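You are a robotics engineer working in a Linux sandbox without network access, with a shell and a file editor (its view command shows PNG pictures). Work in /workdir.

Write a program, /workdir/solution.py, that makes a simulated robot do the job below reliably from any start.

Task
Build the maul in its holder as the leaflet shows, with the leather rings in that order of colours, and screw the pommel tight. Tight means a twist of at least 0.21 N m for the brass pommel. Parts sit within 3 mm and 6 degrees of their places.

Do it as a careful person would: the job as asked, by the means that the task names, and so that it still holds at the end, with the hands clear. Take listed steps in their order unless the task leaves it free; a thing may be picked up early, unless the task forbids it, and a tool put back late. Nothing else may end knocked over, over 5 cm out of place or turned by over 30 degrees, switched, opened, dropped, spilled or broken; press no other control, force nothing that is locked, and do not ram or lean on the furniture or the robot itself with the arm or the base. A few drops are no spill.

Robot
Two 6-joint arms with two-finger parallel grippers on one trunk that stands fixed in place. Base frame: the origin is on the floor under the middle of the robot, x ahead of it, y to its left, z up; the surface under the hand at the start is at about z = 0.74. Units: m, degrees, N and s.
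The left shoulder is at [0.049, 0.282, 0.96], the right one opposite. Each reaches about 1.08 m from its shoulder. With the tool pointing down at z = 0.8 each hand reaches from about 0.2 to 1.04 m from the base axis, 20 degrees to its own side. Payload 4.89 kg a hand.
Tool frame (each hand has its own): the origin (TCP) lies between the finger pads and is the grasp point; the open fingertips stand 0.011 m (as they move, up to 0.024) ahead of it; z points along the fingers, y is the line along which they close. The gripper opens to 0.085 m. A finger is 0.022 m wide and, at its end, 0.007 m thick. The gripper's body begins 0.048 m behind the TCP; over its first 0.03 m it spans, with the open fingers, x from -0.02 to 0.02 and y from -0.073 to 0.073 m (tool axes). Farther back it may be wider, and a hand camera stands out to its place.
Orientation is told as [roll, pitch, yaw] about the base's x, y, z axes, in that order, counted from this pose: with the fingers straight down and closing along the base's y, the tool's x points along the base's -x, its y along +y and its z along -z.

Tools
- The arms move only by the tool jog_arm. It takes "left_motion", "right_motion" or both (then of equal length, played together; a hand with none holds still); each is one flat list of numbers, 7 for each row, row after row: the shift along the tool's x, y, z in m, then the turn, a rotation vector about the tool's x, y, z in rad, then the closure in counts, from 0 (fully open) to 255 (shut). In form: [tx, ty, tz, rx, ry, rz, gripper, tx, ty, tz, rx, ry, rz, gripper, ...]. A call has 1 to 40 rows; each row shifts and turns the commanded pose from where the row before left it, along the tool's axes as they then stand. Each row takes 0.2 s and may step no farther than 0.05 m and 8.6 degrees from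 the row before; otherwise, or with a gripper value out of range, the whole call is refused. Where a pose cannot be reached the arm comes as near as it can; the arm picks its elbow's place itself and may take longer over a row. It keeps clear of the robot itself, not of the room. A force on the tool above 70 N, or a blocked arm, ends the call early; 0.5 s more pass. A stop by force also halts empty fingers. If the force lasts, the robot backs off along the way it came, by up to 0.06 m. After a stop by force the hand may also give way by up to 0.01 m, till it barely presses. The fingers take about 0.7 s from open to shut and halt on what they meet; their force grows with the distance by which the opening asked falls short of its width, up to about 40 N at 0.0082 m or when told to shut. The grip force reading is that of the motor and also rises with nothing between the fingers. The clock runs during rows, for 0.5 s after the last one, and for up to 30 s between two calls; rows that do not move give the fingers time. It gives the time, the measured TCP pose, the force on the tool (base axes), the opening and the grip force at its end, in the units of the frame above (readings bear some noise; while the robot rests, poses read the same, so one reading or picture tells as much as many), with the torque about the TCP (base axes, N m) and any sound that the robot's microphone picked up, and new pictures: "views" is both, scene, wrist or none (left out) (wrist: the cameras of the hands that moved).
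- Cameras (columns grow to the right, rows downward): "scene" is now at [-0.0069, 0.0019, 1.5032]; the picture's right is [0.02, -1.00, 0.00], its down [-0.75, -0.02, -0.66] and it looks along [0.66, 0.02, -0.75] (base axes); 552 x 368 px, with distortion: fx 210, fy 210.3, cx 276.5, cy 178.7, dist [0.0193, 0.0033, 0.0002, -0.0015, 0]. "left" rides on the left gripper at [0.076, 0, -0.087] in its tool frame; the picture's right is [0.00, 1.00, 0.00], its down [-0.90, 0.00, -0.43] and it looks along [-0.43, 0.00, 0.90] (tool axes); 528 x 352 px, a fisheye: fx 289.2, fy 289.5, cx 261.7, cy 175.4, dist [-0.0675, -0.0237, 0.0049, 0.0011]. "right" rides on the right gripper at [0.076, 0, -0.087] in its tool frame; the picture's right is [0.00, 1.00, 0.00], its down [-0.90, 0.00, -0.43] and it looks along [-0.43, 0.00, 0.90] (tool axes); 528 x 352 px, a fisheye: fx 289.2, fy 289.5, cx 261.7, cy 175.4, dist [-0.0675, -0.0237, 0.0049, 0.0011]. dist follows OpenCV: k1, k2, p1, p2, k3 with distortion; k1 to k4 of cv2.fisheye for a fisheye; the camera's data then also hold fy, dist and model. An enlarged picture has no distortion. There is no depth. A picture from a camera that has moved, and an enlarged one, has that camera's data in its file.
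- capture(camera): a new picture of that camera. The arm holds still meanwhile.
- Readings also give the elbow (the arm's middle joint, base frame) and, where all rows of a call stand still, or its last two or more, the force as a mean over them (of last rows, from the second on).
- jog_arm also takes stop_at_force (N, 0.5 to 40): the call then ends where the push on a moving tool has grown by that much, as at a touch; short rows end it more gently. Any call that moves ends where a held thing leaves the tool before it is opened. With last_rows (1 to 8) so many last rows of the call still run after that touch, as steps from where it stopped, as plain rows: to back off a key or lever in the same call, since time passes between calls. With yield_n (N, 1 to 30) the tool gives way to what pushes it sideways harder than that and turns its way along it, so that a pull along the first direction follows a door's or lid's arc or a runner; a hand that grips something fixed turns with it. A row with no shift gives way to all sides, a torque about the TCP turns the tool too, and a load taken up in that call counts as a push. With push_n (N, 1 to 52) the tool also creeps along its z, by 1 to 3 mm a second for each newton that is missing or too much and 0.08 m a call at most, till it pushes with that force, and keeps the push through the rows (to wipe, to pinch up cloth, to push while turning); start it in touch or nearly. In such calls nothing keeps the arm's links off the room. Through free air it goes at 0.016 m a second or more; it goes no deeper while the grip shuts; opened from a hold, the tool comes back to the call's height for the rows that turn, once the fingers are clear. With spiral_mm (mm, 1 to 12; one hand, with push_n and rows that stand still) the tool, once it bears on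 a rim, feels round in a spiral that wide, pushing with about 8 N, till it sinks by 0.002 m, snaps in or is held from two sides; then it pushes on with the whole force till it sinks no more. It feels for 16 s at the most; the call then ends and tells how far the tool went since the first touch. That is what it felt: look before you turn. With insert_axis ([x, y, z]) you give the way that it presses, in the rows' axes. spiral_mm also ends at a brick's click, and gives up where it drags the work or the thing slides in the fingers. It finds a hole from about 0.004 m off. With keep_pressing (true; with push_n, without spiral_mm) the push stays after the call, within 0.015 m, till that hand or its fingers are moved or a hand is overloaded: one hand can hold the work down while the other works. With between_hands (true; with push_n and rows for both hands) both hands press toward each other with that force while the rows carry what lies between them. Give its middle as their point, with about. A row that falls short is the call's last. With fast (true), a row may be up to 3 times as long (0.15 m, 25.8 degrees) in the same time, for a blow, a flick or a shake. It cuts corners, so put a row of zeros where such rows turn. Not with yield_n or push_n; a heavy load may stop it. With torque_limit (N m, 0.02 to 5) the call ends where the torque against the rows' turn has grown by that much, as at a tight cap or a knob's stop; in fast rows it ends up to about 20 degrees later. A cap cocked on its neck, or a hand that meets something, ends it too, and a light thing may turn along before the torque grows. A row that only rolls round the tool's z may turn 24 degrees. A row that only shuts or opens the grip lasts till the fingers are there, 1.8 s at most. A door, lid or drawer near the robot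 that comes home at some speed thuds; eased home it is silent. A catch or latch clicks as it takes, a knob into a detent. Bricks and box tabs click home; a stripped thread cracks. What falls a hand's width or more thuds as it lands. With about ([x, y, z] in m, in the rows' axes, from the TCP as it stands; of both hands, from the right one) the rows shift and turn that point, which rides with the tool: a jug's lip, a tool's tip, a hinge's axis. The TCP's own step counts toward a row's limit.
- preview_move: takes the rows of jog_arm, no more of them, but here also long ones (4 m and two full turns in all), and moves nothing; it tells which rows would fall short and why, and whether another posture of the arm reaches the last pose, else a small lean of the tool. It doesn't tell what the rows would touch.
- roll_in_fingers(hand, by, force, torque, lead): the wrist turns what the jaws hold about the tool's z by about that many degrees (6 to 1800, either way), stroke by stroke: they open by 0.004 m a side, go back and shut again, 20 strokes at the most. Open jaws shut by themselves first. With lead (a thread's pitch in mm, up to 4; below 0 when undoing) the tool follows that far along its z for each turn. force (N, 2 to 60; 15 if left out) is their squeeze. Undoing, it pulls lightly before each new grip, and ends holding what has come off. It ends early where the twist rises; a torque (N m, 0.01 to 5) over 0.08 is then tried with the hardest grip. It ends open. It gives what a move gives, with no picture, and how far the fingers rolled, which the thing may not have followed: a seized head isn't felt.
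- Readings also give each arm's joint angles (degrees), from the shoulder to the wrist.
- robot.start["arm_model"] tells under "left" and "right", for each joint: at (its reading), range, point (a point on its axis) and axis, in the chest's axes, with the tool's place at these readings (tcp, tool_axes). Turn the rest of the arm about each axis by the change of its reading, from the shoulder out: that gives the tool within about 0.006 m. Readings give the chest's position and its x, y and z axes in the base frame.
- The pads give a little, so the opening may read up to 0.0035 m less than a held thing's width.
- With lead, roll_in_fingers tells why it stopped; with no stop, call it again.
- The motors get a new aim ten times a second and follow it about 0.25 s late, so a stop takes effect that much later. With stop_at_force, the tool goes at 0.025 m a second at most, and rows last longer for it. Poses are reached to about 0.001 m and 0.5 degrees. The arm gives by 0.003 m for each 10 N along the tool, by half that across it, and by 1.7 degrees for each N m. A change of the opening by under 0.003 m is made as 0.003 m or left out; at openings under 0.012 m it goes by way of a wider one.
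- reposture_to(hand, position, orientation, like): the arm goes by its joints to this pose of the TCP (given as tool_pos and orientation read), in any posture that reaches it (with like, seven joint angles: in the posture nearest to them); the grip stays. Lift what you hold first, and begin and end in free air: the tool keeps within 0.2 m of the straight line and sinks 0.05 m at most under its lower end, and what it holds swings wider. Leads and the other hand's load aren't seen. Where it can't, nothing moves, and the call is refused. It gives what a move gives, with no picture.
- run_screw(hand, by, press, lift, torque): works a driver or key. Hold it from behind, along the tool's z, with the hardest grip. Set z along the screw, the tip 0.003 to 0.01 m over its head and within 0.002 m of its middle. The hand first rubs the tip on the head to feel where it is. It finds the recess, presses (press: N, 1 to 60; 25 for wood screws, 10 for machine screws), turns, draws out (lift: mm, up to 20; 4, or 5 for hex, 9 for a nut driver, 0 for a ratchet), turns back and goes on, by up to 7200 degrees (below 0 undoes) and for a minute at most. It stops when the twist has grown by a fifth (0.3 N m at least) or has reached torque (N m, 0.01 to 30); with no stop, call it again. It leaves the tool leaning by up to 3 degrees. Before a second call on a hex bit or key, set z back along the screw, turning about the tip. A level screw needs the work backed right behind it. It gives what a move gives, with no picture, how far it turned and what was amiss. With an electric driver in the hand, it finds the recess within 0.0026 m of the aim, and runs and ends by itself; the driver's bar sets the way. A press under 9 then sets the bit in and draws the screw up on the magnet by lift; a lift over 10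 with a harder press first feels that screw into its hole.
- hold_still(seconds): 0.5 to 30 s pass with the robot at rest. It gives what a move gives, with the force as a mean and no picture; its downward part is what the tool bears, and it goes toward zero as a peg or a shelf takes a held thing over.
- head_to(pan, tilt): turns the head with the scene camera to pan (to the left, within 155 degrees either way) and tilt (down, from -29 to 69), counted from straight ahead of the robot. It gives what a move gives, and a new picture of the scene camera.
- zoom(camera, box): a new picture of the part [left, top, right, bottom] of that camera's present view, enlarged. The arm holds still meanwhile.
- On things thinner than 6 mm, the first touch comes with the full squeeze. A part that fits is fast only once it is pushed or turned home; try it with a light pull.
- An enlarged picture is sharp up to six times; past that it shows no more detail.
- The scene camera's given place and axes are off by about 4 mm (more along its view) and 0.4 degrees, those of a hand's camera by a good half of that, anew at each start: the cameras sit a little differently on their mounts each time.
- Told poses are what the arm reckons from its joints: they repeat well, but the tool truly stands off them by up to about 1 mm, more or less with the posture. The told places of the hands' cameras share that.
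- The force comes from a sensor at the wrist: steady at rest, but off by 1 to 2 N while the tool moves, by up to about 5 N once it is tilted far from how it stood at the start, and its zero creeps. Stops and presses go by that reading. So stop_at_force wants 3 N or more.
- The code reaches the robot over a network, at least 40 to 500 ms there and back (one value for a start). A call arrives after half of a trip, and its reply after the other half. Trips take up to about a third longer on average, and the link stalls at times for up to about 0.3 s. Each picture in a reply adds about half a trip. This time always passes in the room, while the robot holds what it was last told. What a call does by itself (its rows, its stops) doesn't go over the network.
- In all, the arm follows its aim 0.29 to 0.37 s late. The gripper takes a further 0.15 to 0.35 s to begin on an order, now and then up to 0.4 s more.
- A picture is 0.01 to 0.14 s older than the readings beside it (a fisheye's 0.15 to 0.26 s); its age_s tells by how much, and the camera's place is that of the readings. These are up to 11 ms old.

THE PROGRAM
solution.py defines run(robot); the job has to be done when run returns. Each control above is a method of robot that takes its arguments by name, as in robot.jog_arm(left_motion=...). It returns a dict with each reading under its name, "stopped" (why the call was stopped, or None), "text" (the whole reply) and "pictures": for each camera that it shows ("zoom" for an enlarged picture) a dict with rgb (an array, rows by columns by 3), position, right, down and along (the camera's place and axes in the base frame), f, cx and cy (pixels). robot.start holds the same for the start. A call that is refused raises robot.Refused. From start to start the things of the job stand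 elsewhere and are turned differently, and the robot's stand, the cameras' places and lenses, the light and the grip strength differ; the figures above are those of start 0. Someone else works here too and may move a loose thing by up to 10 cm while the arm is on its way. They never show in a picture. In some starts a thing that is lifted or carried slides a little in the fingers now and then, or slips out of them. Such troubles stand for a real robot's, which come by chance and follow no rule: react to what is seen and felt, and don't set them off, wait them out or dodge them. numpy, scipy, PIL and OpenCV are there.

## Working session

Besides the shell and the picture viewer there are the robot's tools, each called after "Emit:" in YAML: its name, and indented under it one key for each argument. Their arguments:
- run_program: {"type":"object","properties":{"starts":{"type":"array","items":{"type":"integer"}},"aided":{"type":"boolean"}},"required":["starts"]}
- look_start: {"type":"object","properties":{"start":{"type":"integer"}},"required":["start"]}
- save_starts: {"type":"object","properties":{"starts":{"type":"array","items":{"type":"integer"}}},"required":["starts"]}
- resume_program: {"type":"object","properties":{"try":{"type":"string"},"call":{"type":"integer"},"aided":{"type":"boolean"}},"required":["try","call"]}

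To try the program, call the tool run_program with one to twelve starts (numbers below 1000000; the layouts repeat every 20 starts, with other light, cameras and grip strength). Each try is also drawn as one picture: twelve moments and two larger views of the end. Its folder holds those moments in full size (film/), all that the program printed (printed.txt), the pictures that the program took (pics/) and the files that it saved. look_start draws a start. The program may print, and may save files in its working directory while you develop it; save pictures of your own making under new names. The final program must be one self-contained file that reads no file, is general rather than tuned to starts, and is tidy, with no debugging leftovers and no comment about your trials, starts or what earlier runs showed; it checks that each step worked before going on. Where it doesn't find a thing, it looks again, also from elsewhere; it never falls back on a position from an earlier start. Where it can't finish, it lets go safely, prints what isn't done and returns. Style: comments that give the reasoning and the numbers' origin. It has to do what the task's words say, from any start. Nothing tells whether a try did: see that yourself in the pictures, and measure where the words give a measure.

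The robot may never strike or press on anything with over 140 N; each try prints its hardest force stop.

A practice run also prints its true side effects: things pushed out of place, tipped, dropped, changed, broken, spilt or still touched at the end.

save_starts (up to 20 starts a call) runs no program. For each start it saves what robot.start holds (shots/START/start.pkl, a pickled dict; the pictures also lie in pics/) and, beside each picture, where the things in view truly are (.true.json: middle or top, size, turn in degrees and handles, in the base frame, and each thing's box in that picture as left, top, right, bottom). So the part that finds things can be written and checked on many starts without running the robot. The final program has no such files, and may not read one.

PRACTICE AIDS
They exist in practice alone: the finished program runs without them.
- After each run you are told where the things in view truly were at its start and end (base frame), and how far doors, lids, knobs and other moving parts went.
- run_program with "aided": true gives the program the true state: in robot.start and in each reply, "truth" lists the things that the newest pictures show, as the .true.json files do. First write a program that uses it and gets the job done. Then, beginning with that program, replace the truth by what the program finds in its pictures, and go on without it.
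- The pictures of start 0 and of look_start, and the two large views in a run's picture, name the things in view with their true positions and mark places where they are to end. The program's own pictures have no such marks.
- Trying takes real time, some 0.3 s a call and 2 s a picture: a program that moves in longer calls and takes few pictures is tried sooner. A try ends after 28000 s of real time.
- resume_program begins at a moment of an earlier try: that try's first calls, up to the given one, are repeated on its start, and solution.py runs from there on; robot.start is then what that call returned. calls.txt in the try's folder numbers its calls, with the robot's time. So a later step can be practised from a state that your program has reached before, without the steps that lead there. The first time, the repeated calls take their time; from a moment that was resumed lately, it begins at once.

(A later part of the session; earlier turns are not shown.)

Emit:
run_program:
  starts: [70,71,72,73,74,75,76,77,78,79]

```text
start 70: the program ran to its end; ended at 1065 s after 365 calls; force stops 0; side effects: none; picture: runs/063_start70/film.png
truly, at the start (base frame, m): core rod middle [0.697, -0.114, 0.84], turned 105.0 degrees; maul head middle [0.617, 0.295, 0.771], turned -142.0 degrees; brass ferrule middle [0.48, -0.189, 0.746], turned 80.0 degrees; leather ring middle [0.515, -0.034, 0.745], turned -43.0 degrees; leather ring middle [0.554, -0.135, 0.745], turned 65.0 degrees; leather ring middle [0.666, 0.18, 0.745], turned -125.0 degrees; leather ring middle [0.556, 0.172, 0.745], turned 8.0 degrees; leather ring middle [0.373, -0.014, 0.745], turned 65.0 degrees; leather ring middle [0.471, 0.233, 0.745], turned -3.0 degrees; leather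 ring middle [0.385, -0.091, 0.745], turned 170.0 degrees; leather ring middle [0.476, 0.089, 0.745], turned -151.0 degrees; leather ring middle [0.717, 0.044, 0.745], turned -138.0 degrees; brass pommel middle [0.403, -0.148, 0.752], turned 159.0 degrees; pony jaw middle [0.508, -0.339, 0.831], turned -90.0 degrees; silver concho middle [0.655, 0.382, 0.762], turned 90.0 degrees; pony jaw middle [0.43, -0.339, 0.831], turned -90.0 degrees
truly, at the end (base frame, m): core rod middle [0.6, 0.08, 0.852], turned 88.0 degrees; maul head middle [0.6, 0.08, 0.796], turned -142.0 degrees; brass ferrule middle [0.6, 0.08, 0.833], turned 61.0 degrees; leather ring middle [0.6, 0.08, 0.844], turned -54.0 degrees; leather ring middle [0.6, 0.08, 0.921], turned 3.0 degrees; leather ring middle [0.6, 0.08, 0.855], turned -105.0 degrees; leather ring middle [0.6, 0.08, 0.899], turned -19.0 degrees; leather ring middle [0.6, 0.08, 0.888], turned 24.0 degrees; leather ring middle [0.6, 0.081, 0.877], turned -36.0 degrees; leather ring middle [0.6, 0.08, 0.91], turned 116.0 degrees; leather ring middle [0.6, 0.08, 0.866], turned -179.0 degrees; leather ring middle [0.6, 0.081, 0.932], turned 153.0 degrees; brass pommel middle [0.6, 0.08, 0.949], turned 70.0 degrees; pony jaw middle [0.508, -0.339, 0.831], turned -90.0 degrees; pony jaw middle [0.43, -0.339, 0.831], turned -90.0 degrees; spacer block middle [0.352, -0.345, 0.793], turned -90.0 degrees
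Step 1, rod: the right arm fell short: stopped in row 8 (right hand): the held thing left the tool; the commanded pose is now the measured one.
Step 6, brown ring: the brown ring is no longer where it was seen.
The pommel bears a twist of 0.26 N m at rest.
The maul is built and its pommel is tight.

start 71: the program ran to its end; ended at 1460 s after 457 calls; force stops 0; side effects: none; picture: runs/063_start71/film.png
truly, at the start (base frame, m): core rod middle [0.662, 0.213, 0.84], turned -94.0 degrees; maul head middle [0.705, -0.073, 0.771], turned 116.0 degrees; brass ferrule middle [0.607, -0.133, 0.746], turned 119.0 degrees; leather ring middle [0.463, -0.219, 0.745], turned -94.0 degrees; leather ring middle [0.54, -0.104, 0.745], turned -129.0 degrees; leather ring middle [0.509, 0.035, 0.745], turned -178.0 degrees; leather ring middle [0.726, 0.25, 0.745], turned -112.0 degrees; leather ring middle [0.577, -0.042, 0.745], turned 177.0 degrees; leather ring middle [0.427, 0.202, 0.745], turned 21.0 degrees; leather ring middle [0.774, 0.121, 0.745], turned 157.0 degrees; leather ring middle [0.421, -0.164, 0.745], turned 73.0 degrees; leather ring middle [0.578, 0.299, 0.745], turned -178.0 degrees; brass pommel middle [0.787, 0.012, 0.752], turned 3.0 degrees; pony jaw middle [0.558, -0.339, 0.831], turned -90.0 degrees; pony jaw middle [0.48, -0.339, 0.831], turned -90.0 degrees; silver concho middle [0.705, 0.382, 0.762], turned 90.0 degrees
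truly, at the end (base frame, m): core rod middle [0.65, 0.08, 0.852], turned -32.0 degrees; maul head middle [0.65, 0.08, 0.796], turned 75.0 degrees; brass ferrule middle [0.65, 0.079, 0.833], turned 103.0 degrees; leather ring middle [0.65, 0.08, 0.932], turned -166.0 degrees; leather ring middle [0.65, 0.08, 0.91], turned -158.0 degrees; leather ring middle [0.65, 0.08, 0.866], turned 139.0 degrees; leather ring middle [0.65, 0.08, 0.877], turned -162.0 degrees; leather ring middle [0.65, 0.08, 0.888], turned 113.0 degrees; leather ring middle [0.65, 0.08, 0.899], turned -38.0 degrees; leather ring middle [0.65, 0.08, 0.855], turned 118.0 degrees; leather ring middle [0.65, 0.08, 0.921], turned -1.0 degrees; leather ring middle [0.65, 0.08, 0.844], turned 154.0 degrees; brass pommel middle [0.65, 0.08, 0.949], turned -101.0 degrees; pony jaw middle [0.558, -0.339, 0.831], turned -90.0 degrees; pony jaw middle [0.48, -0.339, 0.831], turned -90.0 degrees; spacer block middle [0.402, -0.345, 0.793], turned -90.0 degrees
Step 2, head: the left arm fell short: stopped in row 3 (left hand): the held thing left the tool; the commanded pose is now the measured one.
Step 8, blue ring: the blue ring is no longer where it was seen.
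Step 10, brown ring: the left arm fell short: stopped in row 14 (left hand): the held thing left the tool; the commanded pose is now the measured one.
The pommel bears a twist of 0.24 N m at rest.
The maul is built and its pommel is tight.

start 72: the program ran to its end; ended at 890 s after 318 calls; force stops 0; side effects: none; picture: runs/063_start72/film.png
truly, at the start (base frame, m): core rod middle [0.435, -0.149, 0.84], turned -125.0 degrees; maul head middle [0.514, 0.37, 0.771], turned -75.0 degrees; brass ferrule middle [0.572, -0.113, 0.746], turned 161.0 degrees; leather ring middle [0.724, -0.034, 0.745], turned 114.0 degrees; leather ring middle [0.444, 0.051, 0.745], turned 33.0 degrees; leather ring middle [0.445, 0.149, 0.745], turned -98.0 degrees; leather ring middle [0.513, 0.07, 0.745], turned -38.0 degrees; leather ring middle [0.63, -0.005, 0.745], turned 87.0 degrees; leather ring middle [0.501, 0.213, 0.745], turned 40.0 degrees; leather ring middle [0.369, 0.004, 0.745], turned -61.0 degrees; leather ring middle [0.59, 0.269, 0.745], turned -44.0 degrees; leather ring middle [0.672, 0.367, 0.745], turned -126.0 degrees; brass pommel middle [0.717, 0.182, 0.752], turned -111.0 degrees; pony jaw middle [0.508, -0.289, 0.831], turned -90.0 degrees; silver concho middle [0.655, 0.432, 0.762], turned 90.0 degrees; pony jaw middle [0.43, -0.289, 0.831], turned -90.0 degrees
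truly, at the end (base frame, m): core rod middle [0.6, 0.13, 0.852], turned -92.0 degrees; maul head middle [0.6, 0.13, 0.796], turned -88.0 degrees; brass ferrule middle [0.6, 0.13, 0.833], turned 145.0 degrees; leather ring middle [0.6, 0.13, 0.932], turned 108.0 degrees; leather ring middle [0.6, 0.129, 0.91], turned -23.0 degrees; leather ring middle [0.6, 0.13, 0.866], turned -132.0 degrees; leather ring middle [0.6, 0.13, 0.899], turned -85.0 degrees; leather ring middle [0.6, 0.13, 0.888], turned 41.0 degrees; leather ring middle [0.6, 0.13, 0.877], turned -5.0 degrees; leather ring middle [0.6, 0.13, 0.921], turned -91.0 degrees; leather ring middle [0.6, 0.13, 0.855], turned -73.0 degrees; leather ring middle [0.6, 0.13, 0.844], turned 125.0 degrees; brass pommel middle [0.6, 0.13, 0.949], turned 157.0 degrees; pony jaw middle [0.508, -0.289, 0.831], turned -90.0 degrees; pony jaw middle [0.43, -0.289, 0.831], turned -90.0 degrees; stitching pony leaflet middle [0.699, -0.545, 0.873], turned -90.0 degrees
Step 11, brown ring: the left arm fell short: stopped in row 3 (left hand): the held thing left the tool; the commanded pose is now the measured one.
Step 12, black ring: the left arm fell short: stopped in row 13 (left hand): the held thing left the tool; the commanded pose is now the measured one.
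The pommel bears a twist of 0.28 N m at rest.
The maul is built and its pommel is tight.

start 73: the program ran to its end; ended at 850 s after 316 calls; force stops 0; side effects: none; picture: runs/063_start73/film.png
truly, at the start (base frame, m): core rod middle [0.454, -0.12, 0.84], turned -109.0 degrees; maul head middle [0.707, 0.235, 0.771], turned -30.0 degrees; brass ferrule middle [0.852, -0.124, 0.746], turned 79.0 degrees; leather ring middle [0.471, -0.21, 0.745], turned 156.0 degrees; leather ring middle [0.528, -0.083, 0.745], turned 60.0 degrees; leather ring middle [0.74, -0.01, 0.745], turned 46.0 degrees; leather ring middle [0.424, 0.154, 0.745], turned -87.0 degrees; leather ring middle [0.738, 0.151, 0.745], turned 17.0 degrees; leather ring middle [0.481, 0.059, 0.745], turned 160.0 degrees; leather ring middle [0.737, -0.175, 0.745], turned 130.0 degrees; leather ring middle [0.525, 0.158, 0.745], turned -125.0 degrees; leather ring middle [0.605, 0.243, 0.745], turned 68.0 degrees; brass pommel middle [0.679, -0.096, 0.752], turned -53.0 degrees; pony jaw middle [0.558, -0.339, 0.831], turned -90.0 degrees; pony jaw middle [0.48, -0.339, 0.831], turned -90.0 degrees; spacer block middle [0.402, -0.345, 0.793], turned -90.0 degrees
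truly, at the end (base frame, m): core rod middle [0.65, 0.08, 0.852], turned -92.0 degrees; maul head middle [0.65, 0.08, 0.796], turned -42.0 degrees; brass ferrule middle [0.65, 0.08, 0.833], turned 63.0 degrees; leather ring middle [0.65, 0.08, 0.932], turned 75.0 degrees; leather ring middle [0.65, 0.079, 0.866], turned 17.0 degrees; leather ring middle [0.65, 0.08, 0.91], turned -36.0 degrees; leather ring middle [0.65, 0.08, 0.877], turned -136.0 degrees; leather ring middle [0.65, 0.08, 0.888], turned 38.0 degrees; leather ring middle [0.65, 0.08, 0.899], turned 100.0 degrees; leather ring middle [0.65, 0.08, 0.921], turned 56.0 degrees; leather ring middle [0.651, 0.08, 0.855], turned -148.0 degrees; leather ring middle [0.65, 0.08, 0.844], turned 39.0 degrees; brass pommel middle [0.65, 0.08, 0.949], turned -152.0 degrees; pony jaw middle [0.48, -0.339, 0.831], turned -90.0 degrees; pony jaw middle [0.558, -0.339, 0.831], turned -90.0 degrees; spacer block middle [0.402, -0.345, 0.793], turned -90.0 degrees
The pommel bears a twist of 0.26 N m at rest.
The maul is built and its pommel is tight.

start 74: the program ran to its end; ended at 841 s after 312 calls; force stops 0; side effects: none; picture: runs/063_start74/film.png
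truly, at the start (base frame, m): core rod middle [0.727, 0.113, 0.84], turned 156.0 degrees; maul head middle [0.713, 0.269, 0.771], turned -58.0 degrees; brass ferrule middle [0.552, -0.09, 0.746], turned -152.0 degrees; leather ring middle [0.58, 0.313, 0.745], turned -66.0 degrees; leather ring middle [0.441, 0.302, 0.745], turned 89.0 degrees; leather ring middle [0.501, 0.085, 0.745], turned 159.0 degrees; leather ring middle [0.574, 0.031, 0.745], turned -172.0 degrees; leather ring middle [0.477, -0.024, 0.745], turned -108.0 degrees; leather ring middle [0.497, 0.297, 0.745], turned 78.0 degrees; leather ring middle [0.545, -0.187, 0.745], turned 110.0 degrees; leather ring middle [0.42, 0.042, 0.745], turned 144.0 degrees; leather ring middle [0.419, 0.194, 0.745], turned -55.0 degrees; brass pommel middle [0.63, -0.04, 0.752], turned -146.0 degrees; silver concho middle [0.655, 0.432, 0.762], turned 90.0 degrees; pony jaw middle [0.508, -0.289, 0.831], turned -90.0 degrees; leather rosette middle [0.655, 0.494, 0.759], turned -90.0 degrees
truly, at the end (base frame, m): core rod middle [0.6, 0.13, 0.852], turned 148.0 degrees; maul head middle [0.6, 0.13, 0.796], turned -71.0 degrees; brass ferrule middle [0.6, 0.13, 0.833], turned -175.0 degrees; leather ring middle [0.6, 0.13, 0.844], turned -90.0 degrees; leather ring middle [0.6, 0.13, 0.855], turned 5.0 degrees; leather ring middle [0.6, 0.13, 0.91], turned 99.0 degrees; leather ring middle [0.6, 0.13, 0.899], turned 105.0 degrees; leather ring middle [0.6, 0.13, 0.888], turned -159.0 degrees; leather ring middle [0.6, 0.13, 0.877], turned 38.0 degrees; leather ring middle [0.6, 0.13, 0.921], turned 104.0 degrees; leather ring middle [0.599, 0.13, 0.866], turned 118.0 degrees; leather ring middle [0.6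, 0.13, 0.932], turned -131.0 degrees; brass pommel middle [0.6, 0.13, 0.949], turned 123.0 degrees; pony jaw middle [0.508, -0.289, 0.831], turned -90.0 degrees; pony jaw middle [0.43, -0.289, 0.831], turned -90.0 degrees; stitching pony leaflet middle [0.699, -0.545, 0.873], turned -90.0 degrees
Step 13, pommel: the pommel is not to be seen on the rod.
The pommel bears a twist of 0.25 N m at rest.
The maul is built and its pommel is tight.

start 75: the program ran to its end; ended at 962 s after 319 calls; force stops 0; side effects: none; picture: runs/063_start75/film.png
truly, at the start (base frame, m): core rod middle [0.521, -0.052, 0.84], turned -8.0 degrees; maul head middle [0.758, 0.213, 0.771], turned 79.0 degrees; brass ferrule middle [0.587, -0.253, 0.746], turned 155.0 degrees; leather ring middle [0.394, -0.06, 0.745], turned 55.0 degrees; leather ring middle [0.438, 0.182, 0.745], turned 21.0 degrees; leather ring middle [0.681, 0.026, 0.745], turned -40.0 degrees; leather ring middle [0.548, 0.104, 0.745], turned -67.0 degrees; leather ring middle [0.518, -0.285, 0.745], turned 24.0 degrees; leather ring middle [0.632, 0.127, 0.745], turned 174.0 degrees; leather ring middle [0.644, -0.134, 0.745], turned -167.0 degrees; leather ring middle [0.467, -0.168, 0.745], turned 53.0 degrees; leather ring middle [0.49, 0.038, 0.745], turned 122.0 degrees; brass pommel middle [0.57, -0.164, 0.752], turned -141.0 degrees; pony jaw middle [0.508, -0.439, 0.831], turned -90.0 degrees; silver concho middle [0.655, 0.282, 0.762], turned 90.0 degrees; pony jaw middle [0.43, -0.439, 0.831], turned -90.0 degrees
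truly, at the end (base frame, m): core rod middle [0.6, -0.02, 0.852], turned -32.0 degrees; maul head middle [0.6, -0.02, 0.796], turned 20.0 degrees; brass ferrule middle [0.6, -0.02, 0.833], turned -108.0 degrees; leather ring middle [0.6, -0.02, 0.844], turned 32.0 degrees; leather ring middle [0.6, -0.02, 0.855], turned -1.0 degrees; leather ring middle [0.6, -0.02, 0.921], turned -103.0 degrees; leather ring middle [0.6, -0.02, 0.899], turned -116.0 degrees; leather ring middle [0.6, -0.019, 0.888], turned -19.0 degrees; leather ring middle [0.6, -0.02, 0.877], turned 137.0 degrees; leather ring middle [0.6, -0.02, 0.91], turned 122.0 degrees; leather ring middle [0.6, -0.02, 0.866], turned 83.0 degrees; leather ring middle [0.6, -0.02, 0.932], turned 50.0 degrees; brass pommel middle [0.6, -0.02, 0.949], turned 127.0 degrees; pony jaw middle [0.508, -0.439, 0.831], turned -90.0 degrees; pony jaw middle [0.43, -0.439, 0.831], turned -90.0 degrees; spacer block middle [0.352, -0.445, 0.793], turned -90.0 degrees
The pommel bears a twist of 0.26 N m at rest.
The maul is built and its pommel is tight.

start 76: the program ran to its end; ended at 983 s after 339 calls; force stops 0; side effects: none; picture: runs/063_start76/film.png
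truly, at the start (base frame, m): core rod middle [0.612, -0.14, 0.84], turned 40.0 degrees; maul head middle [0.581, 0.154, 0.771], turned -135.0 degrees; brass ferrule middle [0.672, 0.185, 0.746], turned 161.0 degrees; leather ring middle [0.697, -0.075, 0.745], turned -130.0 degrees; leather ring middle [0.434, -0.082, 0.745], turned 92.0 degrees; leather ring middle [0.491, 0.096, 0.745], turned 38.0 degrees; leather ring middle [0.622, 0.249, 0.745], turned 87.0 degrees; leather ring middle [0.645, -0.253, 0.745], turned 12.0 degrees; leather ring middle [0.418, 0.008, 0.745], turned -6.0 degrees; leather ring middle [0.517, -0.015, 0.745], turned -77.0 degrees; leather ring middle [0.729, 0.007, 0.745], turned -157.0 degrees; leather ring middle [0.784, 0.252, 0.745], turned 105.0 degrees; brass pommel middle [0.756, -0.152, 0.752], turned -21.0 degrees; pony jaw middle [0.48, -0.389, 0.831], turned -90.0 degrees; pony jaw middle [0.558, -0.389, 0.831], turned -90.0 degrees; spacer block middle [0.402, -0.395, 0.793], turned -90.0 degrees
truly, at the end (base frame, m): core rod middle [0.65, 0.03, 0.852], turned 28.0 degrees; maul head middle [0.65, 0.03, 0.796], turned -152.0 degrees; brass ferrule middle [0.65, 0.03, 0.833], turned 140.0 degrees; leather ring middle [0.65, 0.03, 0.932], turned 124.0 degrees; leather ring middle [0.65, 0.03, 0.866], turned 70.0 degrees; leather ring middle [0.65, 0.03, 0.855], turned 16.0 degrees; leather ring middle [0.651, 0.03, 0.877], turned 66.0 degrees; leather ring middle [0.65, 0.03, 0.888], turned -17.0 degrees; leather ring middle [0.65, 0.03, 0.899], turned 60.0 degrees; leather ring middle [0.65, 0.03, 0.91], turned -122.0 degrees; leather ring middle [0.65, 0.03, 0.921], turned -180.0 degrees; leather ring middle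 [0.65, 0.03, 0.844], turned 39.0 degrees; brass pommel middle [0.65, 0.03, 0.949], turned -101.0 degrees; pony jaw middle [0.558, -0.389, 0.831], turned -90.0 degrees; pony jaw middle [0.48, -0.389, 0.831], turned -90.0 degrees; spacer block middle [0.402, -0.395, 0.793], turned -90.0 degrees
Step 9, red ring: the left arm fell short: stopped in row 13 (left hand): the held thing left the tool; the commanded pose is now the measured one.
The pommel bears a twist of 0.26 N m at rest.
The maul is built and its pommel is tight.

start 77: the program ran to its end; ended at 901 s after 324 calls; force stops 0; side effects: none; picture: runs/063_start77/film.png
truly, at the start (base frame, m): core rod middle [0.803, -0.051, 0.84], turned -115.0 degrees; maul head middle [0.476, -0.001, 0.771], turned -87.0 degrees; brass ferrule middle [0.675, -0.221, 0.746], turned 119.0 degrees; leather ring middle [0.701, -0.059, 0.745], turned 39.0 degrees; leather ring middle [0.827, 0.114, 0.745], turned 97.0 degrees; leather ring middle [0.688, -0.124, 0.745], turned 177.0 degrees; leather ring middle [0.514, -0.109, 0.745], turned 59.0 degrees; leather ring middle [0.599, 0.024, 0.745], turned 44.0 degrees; leather ring middle [0.564, -0.044, 0.745], turned -94.0 degrees; leather ring middle [0.672, 0.227, 0.745], turned 81.0 degrees; leather ring middle [0.74, -0.218, 0.745], turned -28.0 degrees; leather ring middle [0.766, 0.132, 0.745], turned -165.0 degrees; brass pommel middle [0.766, -0.121, 0.752], turned 25.0 degrees; pony jaw middle [0.608, -0.389, 0.831], turned -90.0 degrees; pony jaw middle [0.53, -0.389, 0.831], turned -90.0 degrees; spacer block middle [0.452, -0.395, 0.793], turned -90.0 degrees
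truly, at the end (base frame, m): core rod middle [0.7, 0.03, 0.852], turned -92.0 degrees; maul head middle [0.7, 0.03, 0.796], turned -102.0 degrees; brass ferrule middle [0.7, 0.03, 0.833], turned 101.0 degrees; leather ring middle [0.7, 0.03, 0.932], turned -89.0 degrees; leather ring middle [0.7, 0.03, 0.866], turned 54.0 degrees; leather ring middle [0.7, 0.03, 0.91], turned -178.0 degrees; leather ring middle [0.7, 0.03, 0.877], turned 10.0 degrees; leather ring middle [0.7, 0.03, 0.888], turned -56.0 degrees; leather ring middle [0.7, 0.03, 0.899], turned -156.0 degrees; leather ring middle [0.7, 0.03, 0.855], turned 45.0 degrees; leather ring middle [0.7, 0.03, 0.921], turned 31.0 degrees; leather ring middle [0.7, 0.03, 0.844], turned -179.0 degrees; brass pommel middle [0.7, 0.03, 0.949], turned -85.0 degrees; pony jaw middle [0.53, -0.389, 0.831], turned -90.0 degrees; pony jaw middle [0.608, -0.389, 0.831], turned -90.0 degrees; spacer block middle [0.452, -0.395, 0.793], turned -90.0 degrees
Step 13, pommel: the pommel is no longer where it was seen.
The pommel bears a twist of 0.26 N m at rest.
The maul is built and its pommel is tight.

start 78: the program ran to its end; ended at 985 s after 352 calls; force stops 0; side effects: none; picture: runs/063_start78/film.png
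truly, at the start (base frame, m): core rod middle [0.605, 0.012, 0.84], turned 55.0 degrees; maul head middle [0.8, 0.132, 0.771], turned -77.0 degrees; brass ferrule middle [0.765, -0.195, 0.746], turned -103.0 degrees; leather ring middle [0.77, -0.08, 0.745], turned -175.0 degrees; leather ring middle [0.805, 0.05, 0.745], turned -20.0 degrees; leather ring middle [0.532, -0.134, 0.745], turned 62.0 degrees; leather ring middle [0.689, 0.152, 0.745], turned -120.0 degrees; leather ring middle [0.489, -0.244, 0.745], turned -50.0 degrees; leather ring middle [0.563, 0.205, 0.745], turned -34.0 degrees; leather ring middle [0.636, -0.184, 0.745], turned -159.0 degrees; leather ring middle [0.586, 0.086, 0.745], turned -115.0 degrees; leather ring middle [0.772, 0.237, 0.745], turned 95.0 degrees; brass pommel middle [0.683, -0.097, 0.752], turned -102.0 degrees; pony jaw middle [0.53, -0.389, 0.831], turned -90.0 degrees; pony jaw middle [0.608, -0.389, 0.831], turned -90.0 degrees; spacer block middle [0.452, -0.395, 0.793], turned -90.0 degrees
truly, at the end (base frame, m): core rod middle [0.7, 0.03, 0.852], turned 28.0 degrees; maul head middle [0.7, 0.03, 0.796], turned -61.0 degrees; brass ferrule middle [0.7, 0.03, 0.833], turned 3.0 degrees; leather ring middle [0.7, 0.03, 0.932], turned 113.0 degrees; leather ring middle [0.7, 0.03, 0.921], turned -116.0 degrees; leather ring middle [0.7, 0.03, 0.866], turned 85.0 degrees; leather ring middle [0.7, 0.03, 0.899], turned -173.0 degrees; leather ring middle [0.7, 0.03, 0.888], turned -21.0 degrees; leather ring middle [0.7, 0.03, 0.877], turned -76.0 degrees; leather ring middle [0.7, 0.03, 0.91], turned 143.0 degrees; leather ring middle [0.7, 0.03, 0.855], turned -149.0 degrees; leather ring middle [0.7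, 0.03, 0.844], turned 66.0 degrees; brass pommel middle [0.7, 0.03, 0.949], turned 167.0 degrees; pony jaw middle [0.53, -0.389, 0.831], turned -90.0 degrees; pony jaw middle [0.608, -0.389, 0.831], turned -90.0 degrees; spacer block middle [0.452, -0.395, 0.793], turned -90.0 degrees
Step 2, head: the left arm fell short: stopped in row 3 (left hand): the held thing left the tool; the commanded pose is now the measured one.
Step 4, black ring: the black ring is no longer where it was seen.
The pommel bears a twist of 0.26 N m at rest.
The maul is built and its pommel is tight.

start 79: the program ran to its end; ended at 928 s after 332 calls; force stops 0; side effects: none; picture: runs/063_start79/film.png
truly, at the start (base frame, m): core rod middle [0.462, -0.102, 0.84], turned 123.0 degrees; maul head middle [0.676, 0.106, 0.771], turned -65.0 degrees; brass ferrule middle [0.555, -0.058, 0.746], turned -29.0 degrees; leather ring middle [0.701, -0.117, 0.745], turned -170.0 degrees; leather ring middle [0.683, 0.183, 0.745], turned -126.0 degrees; leather ring middle [0.532, 0.03, 0.745], turned 44.0 degrees; leather ring middle [0.432, -0.004, 0.745], turned -123.0 degrees; leather ring middle [0.699, -0.211, 0.745], turned 117.0 degrees; leather ring middle [0.432, 0.06, 0.745], turned -156.0 degrees; leather ring middle [0.768, -0.265, 0.745], turned -54.0 degrees; leather ring middle [0.531, -0.153, 0.745], turned -134.0 degrees; leather ring middle [0.449, 0.166, 0.745], turned 12.0 degrees; brass pommel middle [0.389, -0.1, 0.752], turned 172.0 degrees; pony jaw middle [0.558, -0.439, 0.831], turned -90.0 degrees; pony jaw middle [0.48, -0.439, 0.831], turned -90.0 degrees; silver concho middle [0.705, 0.282, 0.762], turned 90.0 degrees
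truly, at the end (base frame, m): core rod middle [0.65, -0.02, 0.852], turned 148.0 degrees; maul head middle [0.65, -0.02, 0.796], turned -81.0 degrees; brass ferrule middle [0.65, -0.02, 0.833], turned -21.0 degrees; leather ring middle [0.65, -0.02, 0.932], turned 57.0 degrees; leather ring middle [0.65, -0.02, 0.855], turned -178.0 degrees; leather ring middle [0.65, -0.02, 0.866], turned 15.0 degrees; leather ring middle [0.65, -0.02, 0.899], turned -168.0 degrees; leather ring middle [0.65, -0.02, 0.888], turned 171.0 degrees; leather ring middle [0.65, -0.02, 0.877], turned 173.0 degrees; leather ring middle [0.65, -0.02, 0.921], turned -7.0 degrees; leather ring middle [0.65, -0.02, 0.91], turned 172.0 degrees; leather ring middle [0.65, -0.02, 0.844], turned 6.0 degrees; brass pommel middle [0.65, -0.02, 0.949], turned 90.0 degrees; pony jaw middle [0.48, -0.439, 0.831], turned -90.0 degrees; pony jaw middle [0.558, -0.439, 0.831], turned -90.0 degrees; spacer block middle [0.402, -0.445, 0.793], turned -90.0 degrees
The pommel bears a twist of 0.26 N m at rest.
The maul is built and its pommel is tight.
```

```bash
cd /workdir && cmp solution.py dev/final_063.py && python3 - <<'E'
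import glob,cv2,numpy as np
def tile(f,t,s=(300,300)):
    im=cv2.imread(f); k=min(s[0]/im.shape[1],s[1]/im.shape[0]); im=cv2.resize(im,None,fx=k,fy=k,interpolation=cv2.INTER_AREA)
    im=cv2.copyMakeBorder(im,0,max(0,s[1]-im.shape[0]),0,max(0,s[0]-im.shape[1]),0)[:s[1],:s[0]].copy(); cv2.putText(im,t,(5,20),0,0.6,(0,0,255),2); return im
o=[tile(sorted(glob.glob(d+'/pics/*.png'))[-1],d[-2:]) for d in sorted(glob.glob('runs/063_*'))]
cv2.imwrite('pics/end_063.png',np.vstack([np.hstack(o[:5]),np.hstack(o[5:])]))
fs=sorted(glob.glob('runs/063_start74/pics/*.png'))[-10:]
o=[tile(f,f.split('/')[-1][:3]) for f in fs]
cv2.imwrite('pics/pommel_074.png',np.vstack([np.hstack(o[:5]),np.hstack(o[5:])]))
E
sed -n '185,225p' runs/063_start74/calls.txt | awk '{printf "%s %s %s | ", $1,$2,$4}'
```

```text
185 468.0 jog_arm | 186 471.9 jog_arm | 187 476.7 jog_arm | 188 478.4 jog_arm | 189 483.5 jog_arm | 190 488.1 jog_arm | 191 490.0 jog_arm | 192 494.3 jog_arm | 193 499.0 jog_arm | 194 500.8 jog_arm | 195 505.9 jog_arm | 196 510.6 jog_arm | 197 512.3 jog_arm | 198 517.8 jog_arm | 199 517.8 zoom | 200 520.0 jog_arm | 201 520.1 zoom | 202 520.2 zoom | 203 526.8 jog_arm | 204 529.9 jog_arm | 205 531.8 jog_arm | 206 531.9 zoom | 207 533.1 jog_arm | 208 533.1 zoom | 209 535.0 jog_arm | 210 536.9 jog_arm | 211 538.0 jog_arm | 212 539.1 jog_arm | 213 540.3 jog_arm | 214 541.4 jog_arm | 215 542.5 jog_arm | 216 543.6 jog_arm | 217 544.8 jog_arm | 218 545.9 jog_arm | 219 547.0 jog_arm | 220 548.1 jog_arm | 221 556.9 jog_arm | 222 565.6 jog_arm | 223 568.6 hold_still | 224 570.8 jog_arm | 225 572.5 jog_arm | 
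```

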